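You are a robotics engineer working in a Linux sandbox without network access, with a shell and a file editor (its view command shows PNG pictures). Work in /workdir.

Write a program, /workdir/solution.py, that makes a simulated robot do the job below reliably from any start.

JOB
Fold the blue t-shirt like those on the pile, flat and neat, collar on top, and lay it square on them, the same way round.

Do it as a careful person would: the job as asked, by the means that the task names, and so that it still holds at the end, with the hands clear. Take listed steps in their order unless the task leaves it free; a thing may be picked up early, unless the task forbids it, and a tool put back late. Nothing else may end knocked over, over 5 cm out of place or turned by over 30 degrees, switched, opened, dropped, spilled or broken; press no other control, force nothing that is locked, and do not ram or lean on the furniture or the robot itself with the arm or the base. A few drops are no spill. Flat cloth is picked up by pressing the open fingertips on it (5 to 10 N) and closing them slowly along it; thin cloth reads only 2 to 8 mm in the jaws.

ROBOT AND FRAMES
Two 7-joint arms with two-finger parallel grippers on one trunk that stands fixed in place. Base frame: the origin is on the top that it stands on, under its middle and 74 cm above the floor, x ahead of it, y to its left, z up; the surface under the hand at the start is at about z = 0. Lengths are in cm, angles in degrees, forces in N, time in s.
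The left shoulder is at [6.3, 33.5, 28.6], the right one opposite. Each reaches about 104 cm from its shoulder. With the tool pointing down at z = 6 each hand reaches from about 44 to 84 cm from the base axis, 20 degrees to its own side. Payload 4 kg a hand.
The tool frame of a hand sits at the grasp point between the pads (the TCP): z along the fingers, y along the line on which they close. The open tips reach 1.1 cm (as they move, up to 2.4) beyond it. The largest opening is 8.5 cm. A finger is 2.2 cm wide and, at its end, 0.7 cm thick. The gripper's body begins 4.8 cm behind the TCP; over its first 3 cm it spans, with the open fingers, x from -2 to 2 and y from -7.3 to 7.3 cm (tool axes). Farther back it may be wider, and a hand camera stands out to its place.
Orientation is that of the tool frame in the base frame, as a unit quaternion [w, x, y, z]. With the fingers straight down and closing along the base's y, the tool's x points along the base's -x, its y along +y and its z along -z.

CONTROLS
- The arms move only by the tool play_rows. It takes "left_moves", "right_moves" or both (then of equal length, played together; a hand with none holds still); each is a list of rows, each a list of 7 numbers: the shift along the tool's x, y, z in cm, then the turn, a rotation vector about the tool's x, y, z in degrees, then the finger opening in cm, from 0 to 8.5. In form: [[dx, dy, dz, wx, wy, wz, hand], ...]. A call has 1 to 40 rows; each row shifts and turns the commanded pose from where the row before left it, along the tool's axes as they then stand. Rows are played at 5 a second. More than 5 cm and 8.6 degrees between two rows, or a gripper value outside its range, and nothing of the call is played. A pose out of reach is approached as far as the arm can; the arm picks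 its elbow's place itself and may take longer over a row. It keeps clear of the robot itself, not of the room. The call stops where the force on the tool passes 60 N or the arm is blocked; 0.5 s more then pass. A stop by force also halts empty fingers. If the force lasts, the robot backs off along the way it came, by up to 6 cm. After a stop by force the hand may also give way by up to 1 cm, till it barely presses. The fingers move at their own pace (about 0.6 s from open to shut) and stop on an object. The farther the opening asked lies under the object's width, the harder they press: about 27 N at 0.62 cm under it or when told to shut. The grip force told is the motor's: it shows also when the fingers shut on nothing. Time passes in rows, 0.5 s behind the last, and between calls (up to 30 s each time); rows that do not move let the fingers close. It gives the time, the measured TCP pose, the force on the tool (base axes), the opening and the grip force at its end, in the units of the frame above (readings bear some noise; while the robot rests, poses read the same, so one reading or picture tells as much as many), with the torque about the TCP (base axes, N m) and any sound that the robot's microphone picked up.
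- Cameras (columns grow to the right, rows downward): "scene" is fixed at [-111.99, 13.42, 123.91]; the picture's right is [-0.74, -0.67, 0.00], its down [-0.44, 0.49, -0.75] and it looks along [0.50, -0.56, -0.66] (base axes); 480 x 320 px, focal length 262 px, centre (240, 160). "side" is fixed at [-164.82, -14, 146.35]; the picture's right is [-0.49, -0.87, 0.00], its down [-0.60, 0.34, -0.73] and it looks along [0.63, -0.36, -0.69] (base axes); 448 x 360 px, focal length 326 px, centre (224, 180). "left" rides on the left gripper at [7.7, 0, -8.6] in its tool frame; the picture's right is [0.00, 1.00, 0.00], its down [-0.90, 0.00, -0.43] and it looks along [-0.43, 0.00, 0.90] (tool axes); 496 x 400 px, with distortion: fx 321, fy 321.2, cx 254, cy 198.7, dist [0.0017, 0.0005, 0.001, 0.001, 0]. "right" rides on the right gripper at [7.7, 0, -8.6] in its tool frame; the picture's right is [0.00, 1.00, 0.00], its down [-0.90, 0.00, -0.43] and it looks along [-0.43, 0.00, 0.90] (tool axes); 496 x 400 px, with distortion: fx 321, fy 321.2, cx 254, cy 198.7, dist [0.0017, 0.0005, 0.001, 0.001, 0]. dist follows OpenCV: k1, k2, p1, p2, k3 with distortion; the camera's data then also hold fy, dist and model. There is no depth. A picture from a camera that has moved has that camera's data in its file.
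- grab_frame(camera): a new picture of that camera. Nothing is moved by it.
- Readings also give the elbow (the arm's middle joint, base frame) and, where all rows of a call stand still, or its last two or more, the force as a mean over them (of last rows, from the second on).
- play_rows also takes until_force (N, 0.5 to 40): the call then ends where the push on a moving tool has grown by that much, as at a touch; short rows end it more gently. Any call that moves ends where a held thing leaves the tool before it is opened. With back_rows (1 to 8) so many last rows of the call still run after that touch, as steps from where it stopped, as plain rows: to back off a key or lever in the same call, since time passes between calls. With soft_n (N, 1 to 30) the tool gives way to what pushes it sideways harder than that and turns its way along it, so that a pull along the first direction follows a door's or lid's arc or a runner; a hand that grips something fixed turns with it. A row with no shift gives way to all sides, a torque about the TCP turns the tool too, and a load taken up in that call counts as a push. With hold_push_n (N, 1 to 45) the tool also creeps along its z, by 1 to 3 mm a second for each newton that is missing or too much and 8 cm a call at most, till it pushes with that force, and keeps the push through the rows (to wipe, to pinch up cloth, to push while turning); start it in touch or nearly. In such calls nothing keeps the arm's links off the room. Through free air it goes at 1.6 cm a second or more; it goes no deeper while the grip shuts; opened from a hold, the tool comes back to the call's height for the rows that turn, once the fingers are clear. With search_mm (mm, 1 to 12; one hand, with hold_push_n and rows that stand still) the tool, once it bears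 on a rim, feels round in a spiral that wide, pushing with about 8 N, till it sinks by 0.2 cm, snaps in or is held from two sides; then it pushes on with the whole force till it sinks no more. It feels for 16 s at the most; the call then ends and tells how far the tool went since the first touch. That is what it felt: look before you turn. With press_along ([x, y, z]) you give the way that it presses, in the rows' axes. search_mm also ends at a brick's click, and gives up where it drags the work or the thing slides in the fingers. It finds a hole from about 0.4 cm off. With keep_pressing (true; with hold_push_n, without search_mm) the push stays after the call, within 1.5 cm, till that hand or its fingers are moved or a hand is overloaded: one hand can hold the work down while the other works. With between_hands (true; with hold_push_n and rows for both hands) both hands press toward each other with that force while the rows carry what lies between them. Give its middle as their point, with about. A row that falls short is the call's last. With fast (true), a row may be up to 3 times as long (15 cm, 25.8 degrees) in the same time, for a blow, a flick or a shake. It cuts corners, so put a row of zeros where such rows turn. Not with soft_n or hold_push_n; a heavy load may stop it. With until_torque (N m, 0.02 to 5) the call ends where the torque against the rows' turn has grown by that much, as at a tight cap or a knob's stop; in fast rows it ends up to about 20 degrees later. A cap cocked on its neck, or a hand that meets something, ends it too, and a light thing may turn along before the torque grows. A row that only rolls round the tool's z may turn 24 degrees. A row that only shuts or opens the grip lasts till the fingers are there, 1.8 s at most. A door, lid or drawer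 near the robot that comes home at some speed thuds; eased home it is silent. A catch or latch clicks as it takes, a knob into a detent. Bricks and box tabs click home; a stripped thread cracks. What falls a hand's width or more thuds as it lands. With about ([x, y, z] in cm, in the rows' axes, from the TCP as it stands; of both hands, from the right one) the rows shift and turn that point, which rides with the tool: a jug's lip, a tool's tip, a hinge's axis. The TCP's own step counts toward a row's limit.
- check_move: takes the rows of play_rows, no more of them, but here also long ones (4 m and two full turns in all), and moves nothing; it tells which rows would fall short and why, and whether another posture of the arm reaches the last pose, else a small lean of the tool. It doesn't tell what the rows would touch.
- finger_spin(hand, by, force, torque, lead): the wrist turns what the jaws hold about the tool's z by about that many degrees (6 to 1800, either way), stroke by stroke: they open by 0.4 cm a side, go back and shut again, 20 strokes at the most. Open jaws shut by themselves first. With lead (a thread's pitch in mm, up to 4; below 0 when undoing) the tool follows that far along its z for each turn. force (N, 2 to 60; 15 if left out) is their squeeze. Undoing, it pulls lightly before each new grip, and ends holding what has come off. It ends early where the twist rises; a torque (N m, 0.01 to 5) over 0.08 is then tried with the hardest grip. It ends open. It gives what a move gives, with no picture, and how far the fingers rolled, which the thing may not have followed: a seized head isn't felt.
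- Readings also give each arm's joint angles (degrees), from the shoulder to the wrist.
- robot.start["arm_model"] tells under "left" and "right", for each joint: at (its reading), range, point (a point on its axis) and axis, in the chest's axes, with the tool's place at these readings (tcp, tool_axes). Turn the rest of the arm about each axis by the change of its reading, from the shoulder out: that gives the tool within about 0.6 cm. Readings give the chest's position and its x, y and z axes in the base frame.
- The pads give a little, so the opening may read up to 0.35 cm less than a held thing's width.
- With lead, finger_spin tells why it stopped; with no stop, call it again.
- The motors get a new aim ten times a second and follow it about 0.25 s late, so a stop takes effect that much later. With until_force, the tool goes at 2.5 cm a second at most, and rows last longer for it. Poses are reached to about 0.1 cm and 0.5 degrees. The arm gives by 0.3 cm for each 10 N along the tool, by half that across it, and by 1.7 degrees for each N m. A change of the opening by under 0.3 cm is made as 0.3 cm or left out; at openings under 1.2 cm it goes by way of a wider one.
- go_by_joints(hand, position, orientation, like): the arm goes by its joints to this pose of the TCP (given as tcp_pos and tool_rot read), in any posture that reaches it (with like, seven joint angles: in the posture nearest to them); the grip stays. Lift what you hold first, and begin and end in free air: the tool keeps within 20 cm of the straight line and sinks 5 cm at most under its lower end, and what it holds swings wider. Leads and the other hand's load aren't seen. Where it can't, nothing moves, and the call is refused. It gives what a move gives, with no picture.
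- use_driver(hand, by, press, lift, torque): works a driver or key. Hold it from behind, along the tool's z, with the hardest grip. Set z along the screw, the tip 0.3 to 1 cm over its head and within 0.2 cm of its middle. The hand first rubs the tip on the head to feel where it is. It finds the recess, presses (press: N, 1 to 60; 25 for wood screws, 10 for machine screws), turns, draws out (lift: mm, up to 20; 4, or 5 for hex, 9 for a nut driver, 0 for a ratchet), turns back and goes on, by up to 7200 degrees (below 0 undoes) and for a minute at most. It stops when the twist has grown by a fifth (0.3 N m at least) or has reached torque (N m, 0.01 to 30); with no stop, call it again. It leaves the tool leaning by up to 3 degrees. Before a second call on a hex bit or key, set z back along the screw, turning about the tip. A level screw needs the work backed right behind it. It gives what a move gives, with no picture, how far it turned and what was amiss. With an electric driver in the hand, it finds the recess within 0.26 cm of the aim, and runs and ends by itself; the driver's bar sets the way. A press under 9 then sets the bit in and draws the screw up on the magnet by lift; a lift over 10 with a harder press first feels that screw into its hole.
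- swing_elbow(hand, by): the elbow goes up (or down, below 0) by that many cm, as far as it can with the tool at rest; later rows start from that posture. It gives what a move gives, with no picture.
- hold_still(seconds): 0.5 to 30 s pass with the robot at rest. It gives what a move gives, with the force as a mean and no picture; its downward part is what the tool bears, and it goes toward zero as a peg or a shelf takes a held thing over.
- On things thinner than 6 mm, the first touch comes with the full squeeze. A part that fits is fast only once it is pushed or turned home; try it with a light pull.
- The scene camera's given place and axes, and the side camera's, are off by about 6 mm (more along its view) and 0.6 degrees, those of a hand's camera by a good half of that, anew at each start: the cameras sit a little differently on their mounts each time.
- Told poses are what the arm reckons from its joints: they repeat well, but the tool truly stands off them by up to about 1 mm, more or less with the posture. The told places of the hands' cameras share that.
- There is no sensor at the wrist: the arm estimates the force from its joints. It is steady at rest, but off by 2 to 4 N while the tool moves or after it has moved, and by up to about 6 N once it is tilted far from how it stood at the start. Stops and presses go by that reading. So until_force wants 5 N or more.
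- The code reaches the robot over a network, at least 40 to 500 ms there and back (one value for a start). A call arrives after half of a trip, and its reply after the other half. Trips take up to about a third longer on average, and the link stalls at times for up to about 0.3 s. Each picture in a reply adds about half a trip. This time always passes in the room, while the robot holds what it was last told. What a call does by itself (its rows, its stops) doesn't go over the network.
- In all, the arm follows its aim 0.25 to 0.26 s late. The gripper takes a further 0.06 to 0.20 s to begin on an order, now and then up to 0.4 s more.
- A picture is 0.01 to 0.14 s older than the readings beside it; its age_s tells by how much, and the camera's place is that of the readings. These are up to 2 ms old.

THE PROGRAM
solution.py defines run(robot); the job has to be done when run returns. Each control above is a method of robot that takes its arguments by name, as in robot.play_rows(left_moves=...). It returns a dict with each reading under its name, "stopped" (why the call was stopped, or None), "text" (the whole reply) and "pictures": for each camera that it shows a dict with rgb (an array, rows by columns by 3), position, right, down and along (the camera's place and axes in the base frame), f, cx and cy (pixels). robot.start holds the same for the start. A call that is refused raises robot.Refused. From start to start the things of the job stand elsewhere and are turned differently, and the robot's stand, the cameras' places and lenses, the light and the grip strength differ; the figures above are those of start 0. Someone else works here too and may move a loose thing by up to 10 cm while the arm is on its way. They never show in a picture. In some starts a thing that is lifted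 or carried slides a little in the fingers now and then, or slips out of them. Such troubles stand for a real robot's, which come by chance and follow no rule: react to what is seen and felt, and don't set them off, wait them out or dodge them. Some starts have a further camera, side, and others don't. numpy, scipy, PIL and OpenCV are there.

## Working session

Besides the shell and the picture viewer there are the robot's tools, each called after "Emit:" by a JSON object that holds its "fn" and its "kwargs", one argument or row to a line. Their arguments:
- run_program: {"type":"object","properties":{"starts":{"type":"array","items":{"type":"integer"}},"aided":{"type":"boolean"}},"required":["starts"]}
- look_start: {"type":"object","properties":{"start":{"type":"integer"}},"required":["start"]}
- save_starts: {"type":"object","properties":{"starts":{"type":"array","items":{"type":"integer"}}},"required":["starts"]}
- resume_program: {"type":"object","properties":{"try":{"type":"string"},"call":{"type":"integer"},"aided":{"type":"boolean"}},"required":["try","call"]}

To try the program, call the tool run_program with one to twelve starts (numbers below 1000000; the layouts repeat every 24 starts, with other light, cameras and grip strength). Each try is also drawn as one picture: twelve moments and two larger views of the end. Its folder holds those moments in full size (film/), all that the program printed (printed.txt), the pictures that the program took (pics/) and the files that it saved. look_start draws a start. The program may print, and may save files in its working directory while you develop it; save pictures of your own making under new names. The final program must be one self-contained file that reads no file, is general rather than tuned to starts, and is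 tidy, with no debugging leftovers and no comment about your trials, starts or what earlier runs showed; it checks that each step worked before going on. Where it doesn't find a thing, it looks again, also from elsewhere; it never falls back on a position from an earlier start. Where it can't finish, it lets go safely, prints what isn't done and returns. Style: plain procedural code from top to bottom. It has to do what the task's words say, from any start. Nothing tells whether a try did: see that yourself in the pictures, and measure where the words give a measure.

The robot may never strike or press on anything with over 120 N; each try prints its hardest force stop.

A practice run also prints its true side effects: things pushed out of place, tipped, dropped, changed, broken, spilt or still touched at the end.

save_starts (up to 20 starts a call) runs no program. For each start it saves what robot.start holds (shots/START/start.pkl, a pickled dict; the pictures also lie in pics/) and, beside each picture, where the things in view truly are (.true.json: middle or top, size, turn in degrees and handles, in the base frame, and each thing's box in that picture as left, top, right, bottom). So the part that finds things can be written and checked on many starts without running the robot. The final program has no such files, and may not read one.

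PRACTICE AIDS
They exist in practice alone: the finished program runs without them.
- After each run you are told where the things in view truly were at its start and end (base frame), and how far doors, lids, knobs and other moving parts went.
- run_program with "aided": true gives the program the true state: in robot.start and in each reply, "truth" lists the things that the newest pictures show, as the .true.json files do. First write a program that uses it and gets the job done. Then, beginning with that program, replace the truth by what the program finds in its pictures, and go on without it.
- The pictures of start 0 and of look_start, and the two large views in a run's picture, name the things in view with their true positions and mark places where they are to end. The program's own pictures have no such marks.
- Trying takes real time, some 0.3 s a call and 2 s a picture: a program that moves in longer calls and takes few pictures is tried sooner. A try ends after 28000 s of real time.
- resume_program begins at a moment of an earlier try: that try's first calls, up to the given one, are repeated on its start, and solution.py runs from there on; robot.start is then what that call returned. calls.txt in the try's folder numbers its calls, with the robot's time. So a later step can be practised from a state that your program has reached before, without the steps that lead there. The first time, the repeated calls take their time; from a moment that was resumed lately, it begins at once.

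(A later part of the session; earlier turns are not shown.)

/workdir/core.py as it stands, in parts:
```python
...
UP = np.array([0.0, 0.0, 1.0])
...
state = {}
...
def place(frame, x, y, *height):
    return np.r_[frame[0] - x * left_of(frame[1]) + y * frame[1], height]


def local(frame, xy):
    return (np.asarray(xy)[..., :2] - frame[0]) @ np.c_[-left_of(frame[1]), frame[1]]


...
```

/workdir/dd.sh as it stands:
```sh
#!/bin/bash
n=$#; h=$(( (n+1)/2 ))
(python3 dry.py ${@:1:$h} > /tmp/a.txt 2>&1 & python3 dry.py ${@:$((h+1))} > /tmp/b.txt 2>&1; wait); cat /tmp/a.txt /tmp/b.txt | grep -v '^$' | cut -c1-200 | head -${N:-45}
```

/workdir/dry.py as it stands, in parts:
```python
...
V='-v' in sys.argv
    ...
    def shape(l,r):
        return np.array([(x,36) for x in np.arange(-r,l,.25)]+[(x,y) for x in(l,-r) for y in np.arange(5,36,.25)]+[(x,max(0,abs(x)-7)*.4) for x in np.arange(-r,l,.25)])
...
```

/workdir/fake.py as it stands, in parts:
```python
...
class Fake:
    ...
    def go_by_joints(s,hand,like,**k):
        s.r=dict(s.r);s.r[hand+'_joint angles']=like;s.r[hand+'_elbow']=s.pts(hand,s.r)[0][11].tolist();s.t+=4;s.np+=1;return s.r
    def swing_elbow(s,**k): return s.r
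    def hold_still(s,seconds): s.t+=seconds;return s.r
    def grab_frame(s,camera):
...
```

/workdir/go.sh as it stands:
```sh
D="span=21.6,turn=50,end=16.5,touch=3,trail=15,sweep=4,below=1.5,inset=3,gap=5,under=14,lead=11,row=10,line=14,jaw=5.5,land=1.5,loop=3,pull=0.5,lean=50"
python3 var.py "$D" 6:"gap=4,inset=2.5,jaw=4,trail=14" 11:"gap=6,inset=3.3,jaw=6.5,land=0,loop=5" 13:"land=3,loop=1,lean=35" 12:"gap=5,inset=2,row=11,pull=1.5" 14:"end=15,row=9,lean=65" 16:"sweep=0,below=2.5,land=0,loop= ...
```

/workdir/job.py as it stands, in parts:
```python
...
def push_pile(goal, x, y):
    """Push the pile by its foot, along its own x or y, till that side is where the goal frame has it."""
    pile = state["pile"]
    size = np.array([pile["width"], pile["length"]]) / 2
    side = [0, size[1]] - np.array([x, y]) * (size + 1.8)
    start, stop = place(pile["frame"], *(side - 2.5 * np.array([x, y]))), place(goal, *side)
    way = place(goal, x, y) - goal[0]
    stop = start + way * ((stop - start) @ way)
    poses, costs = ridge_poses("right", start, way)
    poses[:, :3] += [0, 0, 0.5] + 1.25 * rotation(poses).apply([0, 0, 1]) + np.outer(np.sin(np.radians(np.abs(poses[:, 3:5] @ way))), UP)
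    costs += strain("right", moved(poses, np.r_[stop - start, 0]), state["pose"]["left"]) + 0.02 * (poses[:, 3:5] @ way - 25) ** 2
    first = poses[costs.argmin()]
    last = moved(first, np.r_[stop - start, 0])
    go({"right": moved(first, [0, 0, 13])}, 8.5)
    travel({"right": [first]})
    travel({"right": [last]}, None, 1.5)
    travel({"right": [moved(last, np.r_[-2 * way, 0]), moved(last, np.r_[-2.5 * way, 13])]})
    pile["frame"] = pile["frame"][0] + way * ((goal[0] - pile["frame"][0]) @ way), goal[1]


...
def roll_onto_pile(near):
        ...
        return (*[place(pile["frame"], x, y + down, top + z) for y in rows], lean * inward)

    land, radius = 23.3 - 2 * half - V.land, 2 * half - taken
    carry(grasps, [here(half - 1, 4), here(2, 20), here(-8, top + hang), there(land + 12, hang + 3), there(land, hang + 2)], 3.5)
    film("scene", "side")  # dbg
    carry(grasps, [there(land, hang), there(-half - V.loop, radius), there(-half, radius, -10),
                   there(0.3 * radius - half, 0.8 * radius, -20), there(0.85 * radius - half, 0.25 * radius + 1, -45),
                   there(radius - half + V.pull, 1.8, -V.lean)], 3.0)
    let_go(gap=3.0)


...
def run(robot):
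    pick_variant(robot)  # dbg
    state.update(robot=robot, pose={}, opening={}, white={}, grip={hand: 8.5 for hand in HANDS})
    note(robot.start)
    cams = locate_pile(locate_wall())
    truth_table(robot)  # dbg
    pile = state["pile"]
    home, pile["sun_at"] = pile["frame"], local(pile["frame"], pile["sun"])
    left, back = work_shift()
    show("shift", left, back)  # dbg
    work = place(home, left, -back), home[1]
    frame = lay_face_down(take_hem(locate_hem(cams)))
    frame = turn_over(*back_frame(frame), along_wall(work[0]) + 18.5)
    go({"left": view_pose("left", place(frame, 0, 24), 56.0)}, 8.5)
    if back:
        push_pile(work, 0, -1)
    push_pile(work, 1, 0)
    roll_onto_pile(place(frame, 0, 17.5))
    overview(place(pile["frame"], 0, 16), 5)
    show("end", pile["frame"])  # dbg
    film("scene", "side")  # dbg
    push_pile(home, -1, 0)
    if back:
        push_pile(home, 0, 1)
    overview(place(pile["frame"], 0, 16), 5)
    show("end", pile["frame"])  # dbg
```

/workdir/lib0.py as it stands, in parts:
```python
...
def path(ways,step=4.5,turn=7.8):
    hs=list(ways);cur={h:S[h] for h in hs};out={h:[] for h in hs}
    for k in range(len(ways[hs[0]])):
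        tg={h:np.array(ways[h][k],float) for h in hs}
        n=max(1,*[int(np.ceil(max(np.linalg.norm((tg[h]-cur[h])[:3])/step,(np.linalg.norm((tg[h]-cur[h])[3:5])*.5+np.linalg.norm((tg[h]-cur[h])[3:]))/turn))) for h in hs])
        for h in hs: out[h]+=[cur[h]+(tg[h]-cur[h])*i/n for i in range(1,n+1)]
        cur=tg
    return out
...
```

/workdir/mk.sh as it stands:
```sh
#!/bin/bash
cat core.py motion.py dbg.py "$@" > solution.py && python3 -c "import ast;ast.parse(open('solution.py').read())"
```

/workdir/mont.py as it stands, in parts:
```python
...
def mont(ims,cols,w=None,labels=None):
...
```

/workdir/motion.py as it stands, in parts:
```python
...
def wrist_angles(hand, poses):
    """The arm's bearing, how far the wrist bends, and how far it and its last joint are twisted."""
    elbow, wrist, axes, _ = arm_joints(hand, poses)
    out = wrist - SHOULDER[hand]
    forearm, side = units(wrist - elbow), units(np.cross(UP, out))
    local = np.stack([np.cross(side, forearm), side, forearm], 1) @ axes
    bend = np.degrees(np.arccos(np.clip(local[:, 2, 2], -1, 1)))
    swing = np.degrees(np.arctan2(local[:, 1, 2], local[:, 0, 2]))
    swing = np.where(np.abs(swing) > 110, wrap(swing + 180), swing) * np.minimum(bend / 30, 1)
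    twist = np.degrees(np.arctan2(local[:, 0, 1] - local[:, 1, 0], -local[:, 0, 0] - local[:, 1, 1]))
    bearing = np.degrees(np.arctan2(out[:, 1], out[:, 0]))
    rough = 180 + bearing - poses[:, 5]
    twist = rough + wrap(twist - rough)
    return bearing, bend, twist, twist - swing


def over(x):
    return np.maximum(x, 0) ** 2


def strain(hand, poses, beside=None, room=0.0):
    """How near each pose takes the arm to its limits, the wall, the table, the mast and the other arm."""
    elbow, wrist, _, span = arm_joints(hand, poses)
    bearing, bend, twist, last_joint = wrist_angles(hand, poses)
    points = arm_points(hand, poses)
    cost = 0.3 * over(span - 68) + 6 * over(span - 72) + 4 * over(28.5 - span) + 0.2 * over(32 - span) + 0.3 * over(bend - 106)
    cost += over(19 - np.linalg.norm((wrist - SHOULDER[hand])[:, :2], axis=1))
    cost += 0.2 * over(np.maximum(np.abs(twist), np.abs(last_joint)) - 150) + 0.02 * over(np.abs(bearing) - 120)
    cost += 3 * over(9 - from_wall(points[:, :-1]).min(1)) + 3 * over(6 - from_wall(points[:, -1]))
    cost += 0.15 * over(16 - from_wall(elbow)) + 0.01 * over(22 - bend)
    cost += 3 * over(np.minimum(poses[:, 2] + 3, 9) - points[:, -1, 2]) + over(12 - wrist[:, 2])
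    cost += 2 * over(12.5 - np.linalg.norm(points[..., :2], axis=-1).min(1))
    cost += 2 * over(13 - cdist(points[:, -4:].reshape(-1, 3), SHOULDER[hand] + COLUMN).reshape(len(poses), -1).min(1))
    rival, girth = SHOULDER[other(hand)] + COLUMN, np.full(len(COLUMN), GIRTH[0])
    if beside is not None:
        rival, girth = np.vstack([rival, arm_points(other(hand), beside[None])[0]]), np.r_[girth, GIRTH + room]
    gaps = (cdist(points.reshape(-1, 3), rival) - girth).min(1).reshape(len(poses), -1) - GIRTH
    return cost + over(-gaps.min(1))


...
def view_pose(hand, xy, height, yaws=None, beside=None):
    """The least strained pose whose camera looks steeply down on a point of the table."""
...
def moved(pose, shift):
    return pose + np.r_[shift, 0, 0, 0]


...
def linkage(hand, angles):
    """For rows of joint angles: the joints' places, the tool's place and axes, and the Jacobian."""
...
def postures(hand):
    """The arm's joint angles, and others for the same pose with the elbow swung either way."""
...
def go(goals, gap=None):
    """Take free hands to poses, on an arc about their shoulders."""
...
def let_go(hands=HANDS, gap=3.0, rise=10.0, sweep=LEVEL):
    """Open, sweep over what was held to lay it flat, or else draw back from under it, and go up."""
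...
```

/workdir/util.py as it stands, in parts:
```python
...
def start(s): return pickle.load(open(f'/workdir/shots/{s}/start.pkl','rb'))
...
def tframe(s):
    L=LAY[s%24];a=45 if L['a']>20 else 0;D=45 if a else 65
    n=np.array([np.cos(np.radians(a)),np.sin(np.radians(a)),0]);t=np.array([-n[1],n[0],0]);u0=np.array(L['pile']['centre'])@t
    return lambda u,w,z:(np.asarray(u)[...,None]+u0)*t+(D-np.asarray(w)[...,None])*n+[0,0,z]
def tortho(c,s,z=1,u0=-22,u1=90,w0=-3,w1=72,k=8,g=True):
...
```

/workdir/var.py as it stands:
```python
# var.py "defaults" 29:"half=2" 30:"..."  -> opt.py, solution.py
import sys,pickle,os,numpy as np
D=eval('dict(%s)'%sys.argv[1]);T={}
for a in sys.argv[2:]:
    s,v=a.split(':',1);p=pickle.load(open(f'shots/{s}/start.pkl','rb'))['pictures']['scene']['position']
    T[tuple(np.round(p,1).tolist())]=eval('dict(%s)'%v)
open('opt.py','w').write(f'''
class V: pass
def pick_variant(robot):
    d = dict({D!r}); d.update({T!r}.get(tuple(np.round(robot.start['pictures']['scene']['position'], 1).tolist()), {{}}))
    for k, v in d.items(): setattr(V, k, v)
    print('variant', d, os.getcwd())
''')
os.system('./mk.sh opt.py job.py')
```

```bash
cd /workdir && python3 - <<'E'
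f=open('fake.py').read()
f=f.replace("    def swing_elbow(s,**k): return s.r\n","""    def swing_elbow(s,hand,by):
        c=S.postures(hand)[:19];like=c[S.linkage(hand,c)[0][:,3,2].argmax()].tolist();s.np-=1;return s.go_by_joints(hand,like)
""")
open('fake.py','w').write(f)
s=open('job.py').read()
s=s.replace('''    go({"left": view_pose("left", place(frame, 0, 24), 56.0)}, 8.5)\n''','')
open('job.py','w').write(s)
E
sh go.sh; ./dd.sh 0 2 16 3 15 11
```

```text
===== 0 B
* shift 14.0 * centre 48.0 
   !! roll_onto_pile>let_go {'lmast': 2.8} 
 sim t 128 postures 3 cpu 12
===== 2 B
* shift 19.0 * centre 52.0 
   !! roll_onto_pile>let_go {'lmast': 3.2} 
   !! overview>go {'lq5': 1.0} 
 sim t 136 postures 3 cpu 11
===== 16 B
* shift 13.0 * centre 48.0 
   !! push_pile>go {'rq4': 1.8, 'rmiss': 0.4} 
   !! push_pile {'rq4': 19.3} 
   !! push_pile {'rq4': 42.1} 
   !! push_pile {'rq3': 4.7, 'rq4': 58.4, 'rq5': 4.7} 
   !! push_pile {'rq3': 4.5, 'rq4': 70.0, 'rq5': 4.5} 
   !! push_pile {'rq3': 4.4, 'rq4': 76.8, 'rq5': 4.4} 
   !! push_pile {'rq3': 4.6, 'rq4': 71.9, 'rq5': 4.6} 
   !! push_pile {'rq4': 63.9} 
   !! roll_onto_pile>overview>go {'rq4': 73.5} 
   !! roll_onto_pile>overview>go {'rq4': 65.8} 
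   !! roll_onto_pile>take_fold>go {'rq4': 127.6} 
   !! roll_onto_pile>take_fold>pinch {'rq3': 5.5, 'rq4': 132.7, 'rq5': 12.1} 
   !! roll_onto_pile>carry {'rq3': 5.4, 'rq4': 132.1, 'rq5': 10.7} 
   !! roll_onto_pile>carry {'rq4': 127.8} 
   !! roll_onto_pile>carry {'rq4': 132.8} 
   !! roll_onto_pile>let_go {'rq4': 132.7} 
   !! overview>go {'rq4': 117.1} 
   !! push_pile>go {'rq4': 129.3, 'rq5': 0.6} 
   !! push_pile {'rq4': 137.6} 
   !! push_pile {'rq4': 136.3} 
   !! push_pile {'rq4': 122.2} 
   !! overview>go {'rq4': 112.3} 
 sim t 150 postures 5 cpu 11
===== 3 A
* shift 13.0 * centre 62.0 
   !! turn_over>let_go {'rq6': 4.0} 
   !! push_pile>go {'rwall': 1.9} 
   !! push_pile {'rwall': 1.9} 
   !! push_pile {'rwall': 0.5} 
 sim t 147 postures 2 cpu 13
===== 15 A
* shift 13.0 * centre 62.0 
   !! turn_over>take_fold>go {'arms': 1.1} 
   !! turn_over>let_go {'rq6': 3.1} 
```

```bash
cd /workdir && python3 - <<'E'
s=open('job.py').read()
s=s.replace('''    costs += strain("right", moved(poses, np.r_[stop - start, 0]), state["pose"]["left"]) + 0.02 * (poses[:, 3:5] @ way - 25) ** 2
''','''    costs += 0.01 * (poses[:, 3:5] @ way - 25 * (x < 0 or y > 0)) ** 2
    for shift in (13 * UP, np.r_[stop - start, 0], np.r_[stop - start, 13]):
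        costs += strain("right", moved(poses, shift), state["pose"]["left"])
''')
open('job.py','w').write(s)
E
sh go.sh; python3 dry.py -v 0 | tail -32 | cut -c1-200;  N=30 ./dd.sh 16 3 15 11
```

```text
[12s t=100.6] play  l:[24.5, 40.8, 11.8] [30, -30, 225] Fz0.0 o0.36 r:[23.1, 62.9, 12.3] [-4, -8, 225] Fz0.0 o0.36
      J [78, 53, 18, 77, 15, 14, -131] dE5 c0 [10, 19, 53, 134, -11, 32, 96] dE9 c0 lerr0 w31 rerr0 w51
[12s t=100.6] posture  l:[24.5, 40.8, 11.8] [30, -30, 225] Fz0.0 o0.36 r:[23.1, 62.9, 12.3] [-4, -8, 225] Fz0.0 o0.36
      J [84, 55, 30, 77, -21, 14, -101] dE9 c0 [10, 19, 53, 134, -11, 32, 96] dE9 c0
   wanted left [  84.   55.   30.   77.  -21.   14. -101.]
[12s t=105.9] play  l:[28.0, 40.8, 7.4] [34, -34, 225] Fz0.0 o0.36 r:[26.0, 62.9, 8.1] [-11, -2, 225] Fz0.0 o0.36
      J [88, 56, 28, 91, -22, -6, -102] dE10 c0 [0, 28, 44, 134, -19, 33, 104] dE10 c0 lerr0 w39 rerr0 w50

   !! roll_onto_pile>let_go {'lmast': 2.8} [12s t=108.4] play  l:[30.2, 40.8, 17.4] [34, -34, 225] Fz0.0 o3.0 r:[25.7, 62.4, 18.1] [-11, -2, 225] Fz0.0 o3.0
      J [94, 46, 36, 93, -22, 4, -101] dE11 c61 [15, 13, 57, 126, -2, 54, 89] dE7 c0 lerr0 w40 rerr0 w50
[12s t=108.4] posture  l:[30.2, 40.8, 17.4] [34, -34, 225] Fz0.0 o3.0 r:[25.7, 62.4, 18.1] [-11, -2, 225] Fz0.0 o3.0
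      J [85, 43, 20, 93, -110, -9, -6] dE5 c61 [15, 13, 57, 126, -2, 54, 89] dE7 c0
   wanted left [  85.   43.   20.   93. -110.   -9.   -6.]
[12s t=114.5] play  l:[64.0, 20.0, 38.3] [0, 0, 135] Fz0.0 o8.5 r:[14.0, 53.0, 45.8] [11, 11, 225] Fz0.0 o8.5
      J [-1, 9, -59, 87, -172, -88, 167] dE5 c0 [4, 12, 59, 72, -26, 103, 94] dE6 c0 lerr0 w11 rerr0 w58
   * end ('F', [14.0, 31.2], 0.0)
[12s t=116.4] play  l:[64.0, 20.0, 38.3] [0, 0, 135] Fz0.0 o8.5 r:[31.7, 48.8, 14.7] [-6, 6, 136] Fz0.0 o8.5
      J [-1, 9, -59, 87, -172, -88, 167] dE5 c0 [35, 18, 60, 130, -24, 52, -3] dE10 c0 rerr0 w51
[12s t=117.7] play  l:[64.0, 20.0, 38.3] [0, 0, 135] Fz0.0 o8.5 r:[31.7, 48.8, 1.7] [-6, 6, 136] Fz0.0 o8.5
      J [-1, 9, -59, 87, -172, -88, 167] dE5 c0 [13, 38, 36, 137, -56, 31, 28] dE11 c2 rerr0 w42
[12s t=120.6] play  l:[64.0, 20.0, 38.3] [0, 0, 135] Fz0.0 o8.5 r:[15.2, 48.5, 1.7] [-6, 6, 136] Fz0.0 o8.5
      J [-1, 9, -59, 87, -172, -88, 167] dE5 c0 [3, 49, 42, 109, -44, 50, 21] dE15 c0 rerr0 w41
[12s t=122.1] play  l:[64.0, 20.0, 38.3] [0, 0, 135] Fz0.0 o8.5 r:[17.7, 48.5, 14.7] [-6, 6, 136] Fz0.0 o8.5
      J [-1, 9, -59, 87, -172, -88, 167] dE5 c0 [13, 33, 53, 108, -30, 64, 10] dE14 c0 rerr0 w41
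[12s t=122.1] posture  l:[64.0, 20.0, 38.3] [0, 0, 135] Fz0.0 o8.5 r:[17.7, 48.5, 14.7] [-6, 6, 136] Fz0.0 o8.5
      J [18, 6, -35, 88, -177, -88, 172] dE2 c0 [13, 33, 53, 108, -30, 64, 10] dE14 c0
   wanted left [  18.    6.  -35.   88. -177.  -88.  172.]
[12s t=128.0] play  l:[50.3, 20.0, 38.4] [0, 0, 135] Fz0.0 o8.5 r:[6.0, 52.7, 45.4] [16, 5, 225] Fz0.0 o8.5
      J [30, 26, -34, 63, -166, -95, 166] dE7 c0 [-13, 16, 41, 66, -26, 95, 94] dE5 c0 lerr0 w12 rerr0 w49
   * end ('F', [0.3, 31.0], 1.0)

 sim t 128 postures 3 cpu 12
===== 16 B
* shift 13.0 * centre 48.0 
 sim t 123 postures 1 cpu 11
===== 3 A
* shift 13.0 * centre 62.0 
   !! turn_over>let_go {'rq6': 4.0} 
   !! push_pile>go {'rwall': 0.7} 
   !! push_pile {'rwall': 0.7} 
 sim t 143 postures 1 cpu 11
===== 15 A
* shift 13.0 * centre 62.0 
   !! turn_over>take_fold>go {'arms': 1.1} 
   !! turn_over>let_go {'rq6': 3.1} 
   !! push_pile>go {'rwall': 0.7} 
   !! push_pile {'rwall': 0.7} 
 sim t 146 postures 2 cpu 11
===== 11 B
* shift 13.0 * centre 48.0 
   !! roll_onto_pile>let_go {'lmast': 1.2} 
 sim t 119 postures 1 cpu 11
```

```bash
cd /workdir && python3 - <<'E'
m=open('motion.py').read()
m=m.replace('''    return bearing, bend, twist, twist - swing
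''','''    kink = np.where(local[:, 0, 2] > 0, bend, np.degrees(np.arcsin(np.abs(local[:, 1, 2]))))
    return bearing, bend, twist, twist - swing, kink
''')
m=m.replace("bearing, bend, twist, last_joint = wrist_angles","bearing, bend, twist, last_joint, kink = wrist_angles")
m=m.replace("0.01 * over(22 - bend)","0.015 * over(24 - kink)")
open('motion.py','w').write(m)
s=open('job.py').read()
s=s.replace("    let_go(gap=3.0)\n","    let_go(sweep=V.brush * inward)\n")
open('job.py','w').write(s)
E
cat > go.sh <<'E'
D="span=21.6,turn=50,end=16.5,touch=3,trail=15,sweep=4,below=1.5,inset=3,gap=5,under=14,lead=11,row=10,line=14,jaw=5.5,land=1.5,loop=3,pull=0.5,lean=45,brush=3.5"
python3 var.py "$D" 6:"gap=4,inset=2.5,jaw=4,trail=14,brush=0" 11:"gap=6,inset=3.3,jaw=6.5,land=0,loop=5" 13:"land=3,loop=1,brush=0" 12:"gap=5,inset=2,row=11,pull=1.5" 14:"end=15,row=9,brush=0" 16:"sweep=0,below=2.5,land=0,loop=2" 18:"trail=17,end=18,turn=52,jaw=7,brush=0" 19:"span=22,land=-1.5,loop=4" 2:"jaw=5,pull=-0.5" 3:"gap=5" 15:"gap=5,brush=0"
E
sh go.sh; python3 dry.py -v 0 | grep -A1 -E "play" | tail -62 | head -50| grep -v '^--'| cut -c1-150;  N=40 ./dd.sh 0 2 16 3 15 11 13 19
```

```text
[6s t=32.1] play  l:[69.1, 20.1, 7.3] [-15, 0, 135] Fz0.0 o0.36 r:[26.4, 20.5, 7.4] [0, 0, 135] Fz0.0 o0.36
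      J [55, 30, 21, 125, -28, 43, 33] dE5 c0 [24, 41, 15, 94, -13, 47, -49] dE4 c0 lerr0 w11 rerr0 w38
[6s t=33.2] play  l:[68.7, 16.5, 3.7] [-15, 15, 135] Fz0.0 o0.36 r:[26.4, 16.5, 3.8] [0, 0, 135] Fz0.0 o0.36
      J [62, 42, 26, 115, -20, 50, 22] dE8 c0 [25, 48, 14, 87, -14, 47, -51] dE4 c0 lerr0 w23 rerr0 w35
[6s t=35.7] play  l:[68.7, 12.5, 13.7] [-15, 15, 135] Fz0.0 o3.0 r:[26.4, 12.5, 13.8] [0, 0, 135] Fz0.0 o3.0
      J [61, 30, 32, 111, -11, 65, 22] dE8 c0 [27, 44, 16, 73, -12, 64, -55] dE4 c0 lerr0 w23 rerr0 w33
[6s t=37.8] play  l:[54.0, 24.3, 45.4] [-5, -16, 45] Fz0.0 o8.5 r:[-6.9, 36.4, 44.2] [22, -6, 165] Fz0.0 o8.5
      J [54, 12, 15, 68, -19, 93, 93] dE1 c0 [-16, 32, 13, 42, -11, 84, 9] dE1 c0 rerr0 w39 lerr0 w18
[6s t=41.7] play  l:[27.7, 18.0, 11.3] [0, 0, 225] Fz0.0 o5.0 r:[27.7, 41.3, 11.3] [-6, -6, 225] Fz0.0 o5.0
      J [54, 70, 45, 27, -41, 90, -80] dE5 c4 [4, 24, -1, 119, 9, 44, 34] dE1 c0 lerr0 w19 rerr0 w51
[7s t=48.6] play  l:[27.7, 18.1, 2.4] [0, 0, 225] Fz0.0 o0.36 r:[27.7, 41.4, 2.6] [-6, -6, 225] Fz0.0 o0.36
      J [48, 72, 10, 33, -10, 75, -87] dE1 c2 [5, 36, 1, 123, 11, 28, 31] dE0 c0 lerr0 w19 rerr0 w45
[8s t=57.0] play  l:[64.6, 15.0, 3.9] [0, 0, 225] Fz0.0 o0.36 r:[65.1, 38.3, 3.9] [2, -15, 224] Fz0.0 o0.36
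      J [46, 32, 7, 127, -10, 21, -76] dE1 c0 [59, 39, -27, 121, 31, 42, -65] dE9 c0 lerr0 w17 rerr0 w38
[8s t=59.5] play  l:[68.6, 15.0, 13.9] [0, 0, 225] Fz0.0 o3.0 r:[69.1, 38.3, 13.9] [2, -15, 224] Fz0.0 o3.0
      J [50, 14, 12, 128, -4, 39, -80] dE1 c0 [58, 29, -35, 112, 20, 61, -60] dE9 c13 lerr0 w17 rerr0 w38
[8s t=63.0] play  l:[68.6, 15.0, 13.9] [0, 0, 225] Fz0.0 o3.0 r:[-17.7, 48.1, 14.7] [6, -6, 136] Fz0.0 o8.5
      J [50, 14, 12, 128, -4, 39, -80] dE1 c0 [-33, 57, -4, 44, 6, 70, -15] dE1 c0 rerr1 w48
[8s t=64.3] play  l:[68.6, 15.0, 13.9] [0, 0, 225] Fz0.0 o3.0 r:[-17.7, 48.1, 1.7] [6, -6, 136] Fz0.0 o8.5
      J [50, 14, 12, 128, -4, 39, -80] dE1 c0 [-33, 65, -4, 52, 6, 55, -16] dE2 c0 rerr0 w56
[8s t=67.4] play  l:[68.6, 15.0, 13.9] [0, 0, 225] Fz0.0 o3.0 r:[-1.2, 48.4, 1.7] [6, -6, 136] Fz0.0 o8.5
      J [50, 14, 12, 128, -4, 39, -80] dE1 c0 [-28, 47, -2, 95, 8, 29, -23] dE1 c0 rerr0 w56
[8s t=68.9] play  l:[68.6, 15.0, 13.9] [0, 0, 225] Fz0.0 o3.0 r:[-3.7, 48.4, 14.7] [6, -6, 136] Fz0.0 o8.5
      J [50, 14, 12, 128, -4, 39, -80] dE1 c0 [-30, 38, -4, 84, 6, 50, -20] dE2 c0 rerr0 w56
[8s t=70.8] play  l:[64.3, 20.0, 38.4] [0, 0, 135] Fz0.0 o8.5 r:[14.0, 54.9, 45.8] [11, 11, 225] Fz0.0 o8.5
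      J [52, 3, 2, 89, 0, 88, -4] dE0 c0 [-66, 11, -29, 70, -10, 98, 81] dE3 c0 lerr0 w17 rerr0 w61
[8s t=73.1] play  l:[52.8, 24.8, 45.4] [-5, -16, 45] Fz0.0 o8.5 r:[6.2, 36.2, 44.3] [7, -2, 165] Fz0.0 o8.5
      J [41, 14, -4, 65, -14, 93, 88] dE1 c0 [-23, 28, -20, 47, 11, 99, -7] dE4 c0 rerr0 w57 lerr0 w16
[9s t=77.4] play  l:[59.3, 16.0, 11.4] [0, 0, 221] Fz0.0 o5.5 r:[60.8, 38.1, 11.3] [-7, -6, 221] Fz0.0 o5.5
      J [62, 27, 26, 115, -17, 42, -67] dE6 c0 [28, 27, -44, 125, 21, 45, -45] dE11 c0 lerr0 w16 rerr0 w46
[9s t=88.3] play  l:[59.3, 16.1, 2.4] [0, 0, 221] Fz0.0 o0.36 r:[60.8, 38.2, 2.6] [-7, -6, 221] Fz0.0 o0.36
      J [46, 37, 4, 118, -5, 25, -79] dE1 c0 [65, 34, 4, 131, -13, 24, -7] dE1 c0 lerr0 w17 rerr0 w41
[10s t=95.5] play  l:[9.9, 40.8, 42.0] [47, -47, 225] Fz0.0 o0.36 r:[7.8, 62.9, 43.4] [-6, -6, 225] Fz0.0 o0.36
      J [73, 52, 22, 40, 11, 28, -121] dE3 c0 [-3, 23, 59, 64, -11, 101, 102] dE9 c0 lerr0 w17 rerr0 w43
[11s t=101.2] play  l:[27.6, 40.8, 7.7] [25, -25, 225] Fz0.0 o0.36 r:[26.0, 62.9, 8.1] [-11, -2, 225] Fz0.0 o0.36
      J [78, 54, 17, 79, 5, 16, -122] dE5 c0 [2, 28, 47, 134, -21, 34, 107] dE11 c0 lerr0 w32 rerr0 w50
[11s t=103.7] play  l:[31.1, 40.8, 17.7] [25, -25, 225] Fz0.0 o3.0 r:[29.5, 62.9, 18.1] [-11, -2, 225] Fz0.0 o3.0
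      J [81, 42, 19, 83, 6, 24, -121] dE5 c0 [28, 7, 66, 131, 3, 53, 82] dE4 c0 lerr0 w34 rerr0 w50
[11s t=105.8] play  l:[64.0, 20.0, 38.4] [0, 0, 135] Fz0.0 o8.5 r:[14.0, 53.0, 45.8] [11, 11, 225] Fz0.0 o8.5
      J [41, 4, -9, 88, 1, 88, -5] dE1 c0 [10, 14, 70, 72, -29, 105, 98] dE8 c0 lerr0 w17 rerr0 w56
[11s t=107.7] play  l:[64.0, 20.0, 38.4] [0, 0, 135] Fz0.0 o8.5 r:[31.7, 48.8, 14.7] [-6, 6, 136] Fz0.0 o8.5
===== 0 B
* shift 14.0 * centre 48.0 
 sim t 120 postures 0 cpu 11
===== 2 B
* shift 19.0 * centre 52.0 
 sim t 124 postures 0 cpu 12
===== 16 B
* shift 13.0 * centre 48.0 
 sim t 123 postures 1 cpu 11
===== 3 A
* shift 13.0 * centre 62.0 
   !! turn_over>let_go {'rq6': 4.0} 
   !! push_pile>go {'rwall': 0.7} 
   !! push_pile {'rwall': 0.7} 
 sim t 143 postures 1 cpu 10
===== 15 A
* shift 13.0 * centre 62.0 
   !! turn_over>take_fold>go {'arms': 1.1} 
   !! turn_over>let_go {'rq6': 3.1} 
   !! push_pile>go {'rwall': 0.7} 
   !! push_pile {'rwall': 0.7} 
 sim t 146 postures 2 cpu 11
===== 11 B
* shift 13.0 * centre 48.0 
 sim t 115 postures 0 cpu 12
===== 13 B
* shift 13.0 * centre 46.0 
 sim t 110 postures 0 cpu 11
===== 19 B
* shift 13.0 * centre 46.0 
 sim t 118 postures 0 cpu 9
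```

Emit:
{"fn": "run_program", "kwargs": {
  "starts": [0,6,11,13,12,14,16,18,19,2,3,15],
  "aided": true
}}

```text
start 0: the program ran to its end; ended at 96 s after 39 calls; force stops 0; side effects: uniform was pushed out of place; picture: runs/027_start0/film.png
truly, at the start (base frame, cm): blue t-shirt middle [32.8, -20.2, 3.3], its own corners (two of the hem, then the upper outer ends) [[40.0, -40.8, 0.2], [12.1, -16.6, 0.2], [34.7, -7.3, 0.1], [42.3, -17.0, 0.1]], the middle of its top edge [35.7, -17.9, 7.3], 25% lying open; folded blue t-shirt middle [53.4, -58.2, 2.9], turned -44.0 degrees; folded blue t-shirt middle [54.3, -56.6, 0.9], turned -46.0 degrees
truly, at the end (base frame, cm): blue t-shirt middle [31.6, -11.0, 1.4], its own corners (two of the hem, then the upper outer ends) [[30.0, 15.4, 0.2], [38.6, -4.3, 0.9], [27.2, 0.7, 0.1], [24.2, -21.9, 2.4]], the middle of its top edge [49.6, -14.1, 3.8], 32% lying open; folded blue t-shirt middle [42.6, -48.8, 2.9], turned -41.0 degrees
EXC Trouble("the shirt's print was not found")

start 6: the program ran to its end; ended at 87 s after 38 calls; force stops 0; side effects: uniform was pushed out of place; picture: runs/027_start6/film.png
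truly, at the start (base frame, cm): blue t-shirt middle [34.7, -17.3, 3.3], its own corners (two of the hem, then the upper outer ends) [[42.3, -37.7, 0.2], [13.9, -14.2, 0.2], [36.3, -4.4, 0.1], [44.1, -13.9, 0.1]], the middle of its top edge [37.5, -14.9, 7.3], 25% lying open; folded blue t-shirt middle [53.4, -58.2, 2.9], turned -44.0 degrees; folded blue t-shirt middle [54.3, -56.6, 0.9], turned -46.0 degrees
truly, at the end (base frame, cm): blue t-shirt middle [31.5, -12.2, 1.3], its own corners (two of the hem, then the upper outer ends) [[32.5, 13.0, 0.2], [40.1, -1.0, 0.8], [26.4, 0.6, 0.1], [22.3, -27.9, 0.6]], the middle of its top edge [50.7, -14.2, 2.2], 33% lying open; folded blue t-shirt middle [42.9, -48.5, 2.9], turned -42.0 degrees
EXC Trouble("the shirt's print was not found")

start 11: the program ran to its end; ended at 91 s after 39 calls; force stops 0; side effects: uniform was pushed out of place; picture: runs/027_start11/film.png
truly, at the start (base frame, cm): blue t-shirt middle [33.5, -23.7, 3.3], its own corners (two of the hem, then the upper outer ends) [[37.1, -45.1, 0.2], [13.7, -16.6, 0.2], [37.5, -11.3, 0.1], [43.4, -22.1, 0.1]], the middle of its top edge [36.7, -21.8, 7.3], 25% lying open; folded blue t-shirt middle [57.2, -54.5, 2.9], turned -43.0 degrees; folded blue t-shirt middle [57.9, -52.9, 0.9], turned -45.0 degrees
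truly, at the end (base frame, cm): blue t-shirt middle [32.9, -10.8, 1.4], its own corners (two of the hem, then the upper outer ends) [[31.4, 14.0, 1.7], [39.7, -2.4, 1.0], [28.1, -1.5, 0.1], [24.4, -19.3, 4.0]], the middle of its top edge [49.2, -16.7, 1.7], 30% lying open; folded blue t-shirt middle [47.4, -45.4, 2.9], turned -42.0 degrees; folded blue t-shirt middle [48.5, -44.5, 0.9], turned -43.0 degrees
EXC Trouble("the shirt's print was not found")

start 13: the program ran to its end; ended at 96 s after 38 calls; force stops 0; side effects: uniform was pushed out of place; picture: runs/027_start13/film.png
truly, at the start (base frame, cm): blue t-shirt middle [33.7, -20.2, 3.3], its own corners (two of the hem, then the upper outer ends) [[38.4, -41.5, 0.2], [13.6, -14.1, 0.2], [37.1, -7.6, 0.1], [43.5, -18.2, 0.1]], the middle of its top edge [36.9, -18.2, 7.3], 25% lying open; folded blue t-shirt middle [57.5, -53.9, 2.9], turned -45.0 degrees; folded blue t-shirt middle [58.5, -52.5, 0.9], turned -48.0 degrees
truly, at the end (base frame, cm): blue t-shirt middle [31.9, -12.4, 1.5], its own corners (two of the hem, then the upper outer ends) [[27.6, 14.0, 1.4], [40.6, -1.6, 1.5], [26.6, -2.0, 0.1], [29.1, -19.9, 2.9]], the middle of its top edge [50.4, -15.5, 4.1], 30% lying open; folded blue t-shirt middle [48.3, -44.6, 2.9], turned -44.0 degrees; folded blue t-shirt middle [49.8, -43.8, 0.9], turned -46.0 degrees
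EXC Trouble("the shirt's print was not found")

start 12: the program ran to its end; ended at 90 s after 37 calls; force stops 0; side effects: uniform was pushed out of place; picture: runs/027_start12/film.png
truly, at the start (base frame, cm): blue t-shirt middle [32.8, -20.7, 3.3], its own corners (two of the hem, then the upper outer ends) [[39.4, -41.4, 0.2], [12.3, -16.4, 0.2], [35.1, -7.8, 0.1], [42.4, -17.7, 0.1]], the middle of its top edge [35.8, -18.4, 7.3], 25% lying open; folded blue t-shirt middle [53.4, -58.2, 2.9], turned -44.0 degrees; folded blue t-shirt middle [54.3, -56.6, 0.9], turned -46.0 degrees
truly, at the end (base frame, cm): blue t-shirt middle [32.8, -7.9, 1.1], its own corners (two of the hem, then the upper outer ends) [[30.8, 16.5, 0.9], [38.4, -2.8, 1.1], [30.7, 1.1, 0.1], [31.0, 6.2, 1.8]], the middle of its top edge [51.1, -4.3, 0.3], 32% lying open; folded blue t-shirt middle [43.0, -48.3, 2.9], turned -43.0 degrees
EXC Trouble("the shirt's print was not found")

start 14: the program ran to its end; ended at 94 s after 39 calls; force stops 0; side effects: uniform was pushed out of place; picture: runs/027_start14/film.png
truly, at the start (base frame, cm): blue t-shirt middle [33.4, -23.3, 3.3], its own corners (two of the hem, then the upper outer ends) [[38.6, -44.4, 0.2], [13.1, -17.7, 0.2], [36.5, -10.6, 0.1], [43.1, -20.9, 0.1]], the middle of its top edge [36.5, -21.2, 7.3], 25% lying open; folded blue t-shirt middle [54.2, -57.0, 2.9], turned -46.0 degrees; folded blue t-shirt middle [55.2, -55.6, 0.9], turned -48.0 degrees
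truly, at the end (base frame, cm): blue t-shirt middle [32.5, -10.0, 1.4], its own corners (two of the hem, then the upper outer ends) [[29.5, 16.2, 1.1], [41.3, -1.0, 1.7], [29.5, -0.7, 0.6], [22.6, -20.5, 3.2]], the middle of its top edge [48.2, -14.6, 2.6], 30% lying open; folded blue t-shirt middle [43.7, -46.8, 2.9], turned -44.0 degrees
EXC Trouble("the shirt's print was not found")

start 16: the program ran to its end; ended at 101 s after 39 calls; force stops 0; side effects: uniform was pushed out of place; picture: runs/027_start16/film.png
truly, at the start (base frame, cm): blue t-shirt middle [33.8, -20.1, 3.3], its own corners (two of the hem, then the upper outer ends) [[37.7, -41.5, 0.2], [14.0, -13.2, 0.2], [37.8, -7.6, 0.1], [43.7, -18.4, 0.1]], the middle of its top edge [37.1, -18.2, 7.3], 25% lying open; folded blue t-shirt middle [59.1, -51.7, 2.9], turned -47.0 degrees; folded blue t-shirt middle [60.2, -50.5, 0.9], turned -49.0 degrees
truly, at the end (base frame, cm): blue t-shirt middle [35.0, -11.0, 0.9], its own corners (two of the hem, then the upper outer ends) [[56.6, -21.7, 1.0], [25.2, 12.9, 1.7], [22.8, 10.4, 0.3], [49.8, -21.8, 0.8]], the middle of its top edge [50.3, -0.8, 0.2], 43% lying open; folded blue t-shirt middle [50.0, -42.7, 2.9], turned -45.0 degrees; folded blue t-shirt middle [51.6, -42.0, 0.9], turned -47.0 degrees
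EXC Trouble("the shirt's print was not found")

start 18: the program ran to its end; ended at 91 s after 37 calls; force stops 0; side effects: uniform was pushed out of place; picture: runs/027_start18/film.png
truly, at the start (base frame, cm): blue t-shirt middle [33.8, -20.2, 3.3], its own corners (two of the hem, then the upper outer ends) [[39.6, -41.2, 0.2], [13.4, -15.1, 0.2], [36.6, -7.5, 0.1], [43.5, -17.6, 0.1]], the middle of its top edge [36.9, -18.1, 7.3], 25% lying open; folded blue t-shirt middle [54.4, -56.6, 2.9], turned -45.0 degrees; folded blue t-shirt middle [55.3, -55.1, 0.9], turned -48.0 degrees
truly, at the end (base frame, cm): blue t-shirt middle [32.4, -12.3, 0.9], its own corners (two of the hem, then the upper outer ends) [[55.2, -23.3, 1.6], [23.4, 11.8, 1.8], [18.7, 7.0, 0.4], [53.7, -27.7, 1.6]], the middle of its top edge [45.8, -0.9, 0.2], 43% lying open; folded blue t-shirt middle [44.5, -47.1, 2.9], turned -43.0 degrees
EXC Trouble("the shirt's print was not found")

start 19: the program ran to its end; ended at 93 s after 38 calls; force stops 0; side effects: uniform was pushed out of place; picture: runs/027_start19/film.png
truly, at the start (base frame, cm): blue t-shirt middle [31.8, -23.2, 3.3], its own corners (two of the hem, then the upper outer ends) [[37.6, -44.2, 0.2], [11.5, -18.0, 0.2], [34.7, -10.5, 0.1], [41.6, -20.6, 0.1]], the middle of its top edge [34.9, -21.1, 7.3], 25% lying open; folded blue t-shirt middle [56.0, -54.7, 2.9], turned -45.0 degrees; folded blue t-shirt middle [56.9, -53.3, 0.9], turned -48.0 degrees
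truly, at the end (base frame, cm): blue t-shirt middle [34.1, -11.0, 0.9], its own corners (two of the hem, then the upper outer ends) [[56.6, -22.1, 1.7], [25.3, 13.1, 1.8], [19.8, 11.5, 0.2], [52.5, -25.1, 2.5]], the middle of its top edge [47.9, -0.6, 0.2], 42% lying open; folded blue t-shirt middle [46.5, -45.4, 2.9], turned -44.0 degrees; folded blue t-shirt middle [47.9, -44.7, 0.9], turned -45.0 degrees
EXC Trouble("the shirt's print was not found")

start 2: the program ran to its end; ended at 93 s after 39 calls; force stops 0; side effects: uniform was pushed out of place; picture: runs/027_start2/film.png
truly, at the start (base frame, cm): blue t-shirt middle [38.8, -23.8, 3.3], its own corners (two of the hem, then the upper outer ends) [[45.1, -44.6, 0.2], [18.3, -19.2, 0.2], [41.3, -11.0, 0.1], [48.4, -21.0, 0.1]], the middle of its top edge [41.8, -21.6, 7.3], 25% lying open; folded blue t-shirt middle [55.9, -61.8, 2.9], turned -46.0 degrees; folded blue t-shirt middle [56.9, -60.5, 0.9], turned -49.0 degrees
truly, at the end (base frame, cm): blue t-shirt middle [34.5, -11.7, 0.9], its own corners (two of the hem, then the upper outer ends) [[56.7, -21.8, 1.2], [24.2, 12.9, 1.0], [21.4, 8.9, 0.2], [53.9, -27.5, 0.9]], the middle of its top edge [48.1, -1.2, 0.2], 42% lying open; folded blue t-shirt middle [42.3, -48.1, 2.9], turned -45.0 degrees
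EXC Trouble("the shirt's print was not found")

start 3: the program ran to its end; ended at 158 s after 61 calls; force stops 0; side effects: uniform was pushed out of place; picture: runs/027_start3/film.png
truly, at the start (base frame, cm): blue t-shirt middle [30.5, -18.6, 3.3], its own corners (two of the hem, then the upper outer ends) [[19.4, -37.3, 0.2], [20.0, -0.4, 0.2], [41.6, -11.8, 0.1], [39.1, -23.8, 0.1]], the middle of its top edge [34.2, -19.4, 7.3], 25% lying open; folded blue t-shirt middle [16.7, -58.9, 2.9], turned -89.0 degrees; folded blue t-shirt middle [18.4, -58.4, 0.9], turned -91.0 degrees
truly, at the end (base frame, cm): blue t-shirt middle [36.0, -57.8, 5.7], its own corners (two of the hem, then the upper outer ends) [[45.6, -58.6, 4.8], [48.1, -61.7, 5.0], [41.0, -55.1, 4.0], [42.5, -46.4, 7.5]], the middle of its top edge [50.6, -57.9, 4.1], 27% lying open; folded blue t-shirt middle [38.8, -56.1, 0.9], turned -90.0 degrees; folded blue t-shirt middle [37.7, -57.4, 2.9], turned -89.0 degrees
EXC Trouble('a move was stopped: stopped in row 3 (right hand): the held thing left the tool; the commanded pose is now the measured one')

start 15: the program ran to its end; ended at 108 s after 42 calls; force stops 0; side effects: uniform was pushed out of place; picture: runs/027_start15/film.png
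truly, at the start (base frame, cm): blue t-shirt middle [30.3, -16.8, 3.3], its own corners (two of the hem, then the upper outer ends) [[21.8, -36.8, 0.2], [17.6, -0.1, 0.2], [40.5, -8.6, 0.1], [39.5, -20.9, 0.1]], the middle of its top edge [34.1, -17.0, 7.3], 25% lying open; folded blue t-shirt middle [23.4, -59.0, 2.9], turned -88.0 degrees; folded blue t-shirt middle [25.0, -58.3, 0.9], turned -90.0 degrees
truly, at the end (base frame, cm): blue t-shirt middle [34.5, -11.1, 1.5], its own corners (two of the hem, then the upper outer ends) [[54.0, 3.6, 0.2], [49.2, -10.4, 0.9], [38.6, -0.3, 0.1], [29.1, -11.5, 3.8]], the middle of its top edge [43.6, -26.6, 3.4], 31% lying open; folded blue t-shirt middle [38.0, -45.9, 2.9], turned -87.0 degrees; folded blue t-shirt middle [37.6, -45.7, 0.9], turned -88.0 degrees
EXC Trouble("the shirt's print was not found")
```

```bash
cd /workdir; cat > res.py <<'E'
# res.py RUN cols which... : rectified hand pictures of all starts of a run; which = cam index (negative from the end) or tag:i
import sys,glob,os,re;from util import *
runs=sorted(glob.glob(f'runs/{sys.argv[1]}_start*'),key=lambda r:int(r.split('start')[1]));cols=int(sys.argv[2]);ims=[];names=[]
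only=os.environ.get('S');k=float(os.environ.get('K',4))
for r in runs:
    s=int(r.split('start')[1])
    if only and str(s) not in only.split(','): continue
    log=open(r+'/log.txt').read();fs=sorted(glob.glob(r+'/cam*.pkl'));L=LAY[s%24];fr=tframe(s);o=fr(0,0,0)[:2];t=fr(1,0,0)[:2]-o;n=fr(0,1,0)[:2]-o
    for w in sys.argv[3:]:
        tag=''
        if w.lstrip('-').isdigit(): f=fs[int(w)-(int(w)>0)]
        else:
            tag,i=w.split(':');m=[x for x in re.finditer(r'\* '+tag+'.*',log)]
            try: m=m[int(i)];f=fs[int(re.findall(r'cam (\d+)',log[:m.start()])[-1])-1]
            except IndexError: f=fs[-1];tag=''
        cam=pickle.load(open(f,'rb'))[0]
        if tag=='end':
            u,wc,a=map(float,re.search(r"\[([-\d.]+), ([-\d.]+)\], ([-\d.]+)\)",m.group()).groups());wc+=17.5
            im=tortho(cam,s,5.2,u-21,u+21,wc-23,wc+23,k*1.6,False);a=np.radians(a)
            P=[(x*14.3*np.cos(a)-y*18.6*np.sin(a)-17.5*np.sin(a)*-1*0,x*14.3*np.sin(a)+y*18.6*np.cos(a)) for x,y in((1,1),(1,-1),(-1,-1),(-1,1))]
            cv2.polylines(im,[np.array([[(21-p[0]+17.5*np.sin(a))*k*1.6,(p[1]+23)*k*1.6] for p in P]).round().astype(np.int32)],True,(0,255,0))
        else:
            u0=12+12*(L['a']<20);im=tortho(cam,s,0.6,u0,u0+70,0,52,k)
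        ims.append(im);names.append(f'{s} {os.path.basename(f)[3:5]}')
H=max(i.shape[0] for i in ims);W=max(i.shape[1] for i in ims)
cv2.imwrite('v/a.png',mont([np.pad(i,((0,H-i.shape[0]),(0,W-i.shape[1]),(0,0))) for i in ims],cols,None,names))
E
K=3.6 python3 res.py 027 6 shirt:0 shirt:1; for s in 0 6 11 13 12 14 16 18 19 2 3 15; do echo == $s $(grep -E '\* shirt' runs/027_start$s/log.txt | head -1| cut -c12-); grep -A12 '\* side' runs/027_start$s/log.txt | grep -E 'wait' | cut -c1-150;  grep -A16 '\* side' runs/027_start$s/log.txt | grep -A2 wait | tail -1 | cut -c1-150; done
```

```text
== 0 ('F', [46.3, 7.8], -3.0) 35.55 48.41 0.75
[487s t=67.3] wait  l:[25.1, 19.3, 3.0] [0, 0, 222] Fz6.8 o0.36 r:[26.4, 40.8, 2.9] [-6, -6, 222] Fz9.0 o0.79
[614s t=76.3] play  l:[65.3, 16.2, 3.6] [0, 0, 225] Fz2.8 o0.36 r:[65.7, 38.0, 3.6] [2, -15, 224] Fz4.8 o0.72
== 6 ('F', [46.4, 7.6], -2.4) 35.49 48.79 0.0
[578s t=59.5] wait  l:[25.0, 19.1, 2.9] [0, 0, 223] Fz6.6 o0.76 r:[25.9, 40.2, 2.8] [-7, -6, 223] Fz7.0 o0.36
[659s t=67.9] play  l:[66.7, 16.5, 3.7] [0, 0, 225] Fz0.4 o0.25 r:[66.9, 38.0, 3.6] [-2, -11, 225] Fz-0.6 o0.36
== 11 ('F', [46.7, 9.5], -2.1) 35.14 48.98 0.0
[619s t=59.5] wait  l:[25.5, 18.8, 2.9] [0, 0, 222] Fz7.9 o0.8 r:[26.6, 41.7, 2.9] [-7, -6, 223] Fz8.2 o0.77
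[716s t=68.0] play  l:[61.0, 14.6, 7.8] [6, -6, 225] Fz-1.9 o0.38 r:[61.5, 37.5, 7.6] [8, -22, 223] Fz-1.0 o0.66
== 13 ('F', [47.5, 8.5], -0.9) 35.42 48.34 -0.25
[687s t=66.5] wait  l:[26.4, 18.3, 3.0] [0, 0, 224] Fz7.6 o0.44 r:[27.0, 40.5, 2.9] [-7, -6, 224] Fz10.0 o0.72
[773s t=75.3] play  l:[64.2, 15.5, 3.7] [0, 0, 225] Fz2.3 o0.4 r:[64.3, 37.9, 3.6] [2, -15, 224] Fz5.5 o0.68
== 12 ('F', [47.0, 8.0], -2.5) 35.49 48.58 0.0
[463s t=60.8] wait  l:[25.1, 19.1, 3.0] [0, 0, 222] Fz7.4 o0.36 r:[26.2, 40.6, 3.0] [-7, -6, 223] Fz9.8 o0.72
[589s t=69.7] play  l:[66.9, 16.1, 3.6] [0, 0, 225] Fz1.7 o0.36 r:[67.0, 37.9, 3.5] [-2, -11, 225] Fz2.1 o0.6
== 14 ('F', [47.6, 8.3], -0.4) 34.79 49.11 -1.0
[591s t=65.8] wait  l:[26.5, 16.7, 3.0] [0, 0, 224] Fz8.0 o0.79 r:[26.8, 39.5, 2.9] [-6, -6, 225] Fz9.9 o0.77
[707s t=74.8] play  l:[64.7, 14.2, 3.5] [0, 0, 225] Fz3.2 o0.67 r:[65.1, 37.2, 3.5] [2, -15, 224] Fz7.4 o0.72
== 16 ('F', [43.6, 8.3], -2.4) 34.76 48.38 -1.5
[524s t=69.2] wait  l:[24.1, 19.9, 7.9] [1, -2, 221] Fz0.4 o5.04 r:[24.5, 40.7, 4.9] [0, 0, 223] Fz-0.3 o5.0
[545s t=78.7] play  l:[63.1, 16.7, 4.0] [0, 0, 225] Fz0.1 o0.0 r:[63.2, 37.5, 3.9] [4, -4, 225] Fz-3.4 o0.0
== 18 ('F', [44.7, 11.9], -1.7) 35.08 49.37 0.0
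[545s t=61.5] wait  l:[24.0, 20.3, 9.1] [0, -2, 220] Fz0.2 o5.0 r:[24.0, 44.0, 5.0] [-6, -6, 223] Fz2.5 o5.04
[562s t=71.0] play  l:[65.2, 13.6, 3.9] [0, 0, 225] Fz-0.1 o0.0 r:[65.7, 37.3, 3.8] [2, -15, 224] Fz2.1 o0.0
== 19 ('F', [44.1, 10.0], -4.0) 33.93 48.54 0.25
[410s t=62.0] wait  l:[24.0, 20.1, 10.4] [7, 2, 217] Fz-0.1 o4.99 r:[24.8, 42.1, 8.1] [0, 0, 220] Fz0.6 o5.04
[429s t=71.8] play  l:[64.7, 14.4, 3.9] [6, 6, 225] Fz1.6 o0.0 r:[64.9, 36.7, 3.9] [4, -5, 224] Fz0.4 o0.0
== 2 ('F', [49.7, 10.7], -1.8) 33.88 48.98 -0.75
[626s t=63.2] wait  l:[29.3, 18.8, 9.1] [2, 0, 221] Fz1.3 o5.05 r:[29.4, 41.6, 5.0] [-7, -6, 223] Fz-0.1 o5.05
[639s t=72.2] play  l:[70.5, 13.3, 4.0] [0, 0, 225] Fz0.4 o0.0 r:[70.9, 36.1, 4.1] [2, -15, 224] Fz-0.1 o0.0
== 3 ('F', [60.3, 8.2], -0.6) 35.09 48.23 -1.25
[523s t=71.2] wait  l:[39.9, 17.7, 3.1] [-9, 0, 180] Fz6.3 o0.67 r:[40.1, 39.8, 2.8] [-9, 0, 179] Fz4.2 o0.72
[662s t=80.9] play  l:[65.9, 15.7, 2.6] [-11, -53, 176] Fz0.6 o0.43 r:[65.2, 37.6, 3.4] [-10, -30, 178] Fz-0.8 o0.67
== 15 ('F', [60.5, 8.5], -1.8) 35.19 50.53 -1.75
[563s t=68.6] wait  l:[39.2, 18.2, 3.0] [-9, 1, 178] Fz7.0 o0.31 r:[40.1, 40.2, 2.9] [-18, 1, 178] Fz10.0 o0.74
[669s t=78.0] play  l:[66.7, 15.3, 2.6] [-10, -48, 176] Fz2.0 o0.27 r:[66.1, 37.3, 2.7] [-20, -41, 173] Fz2.8 o0.7
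```

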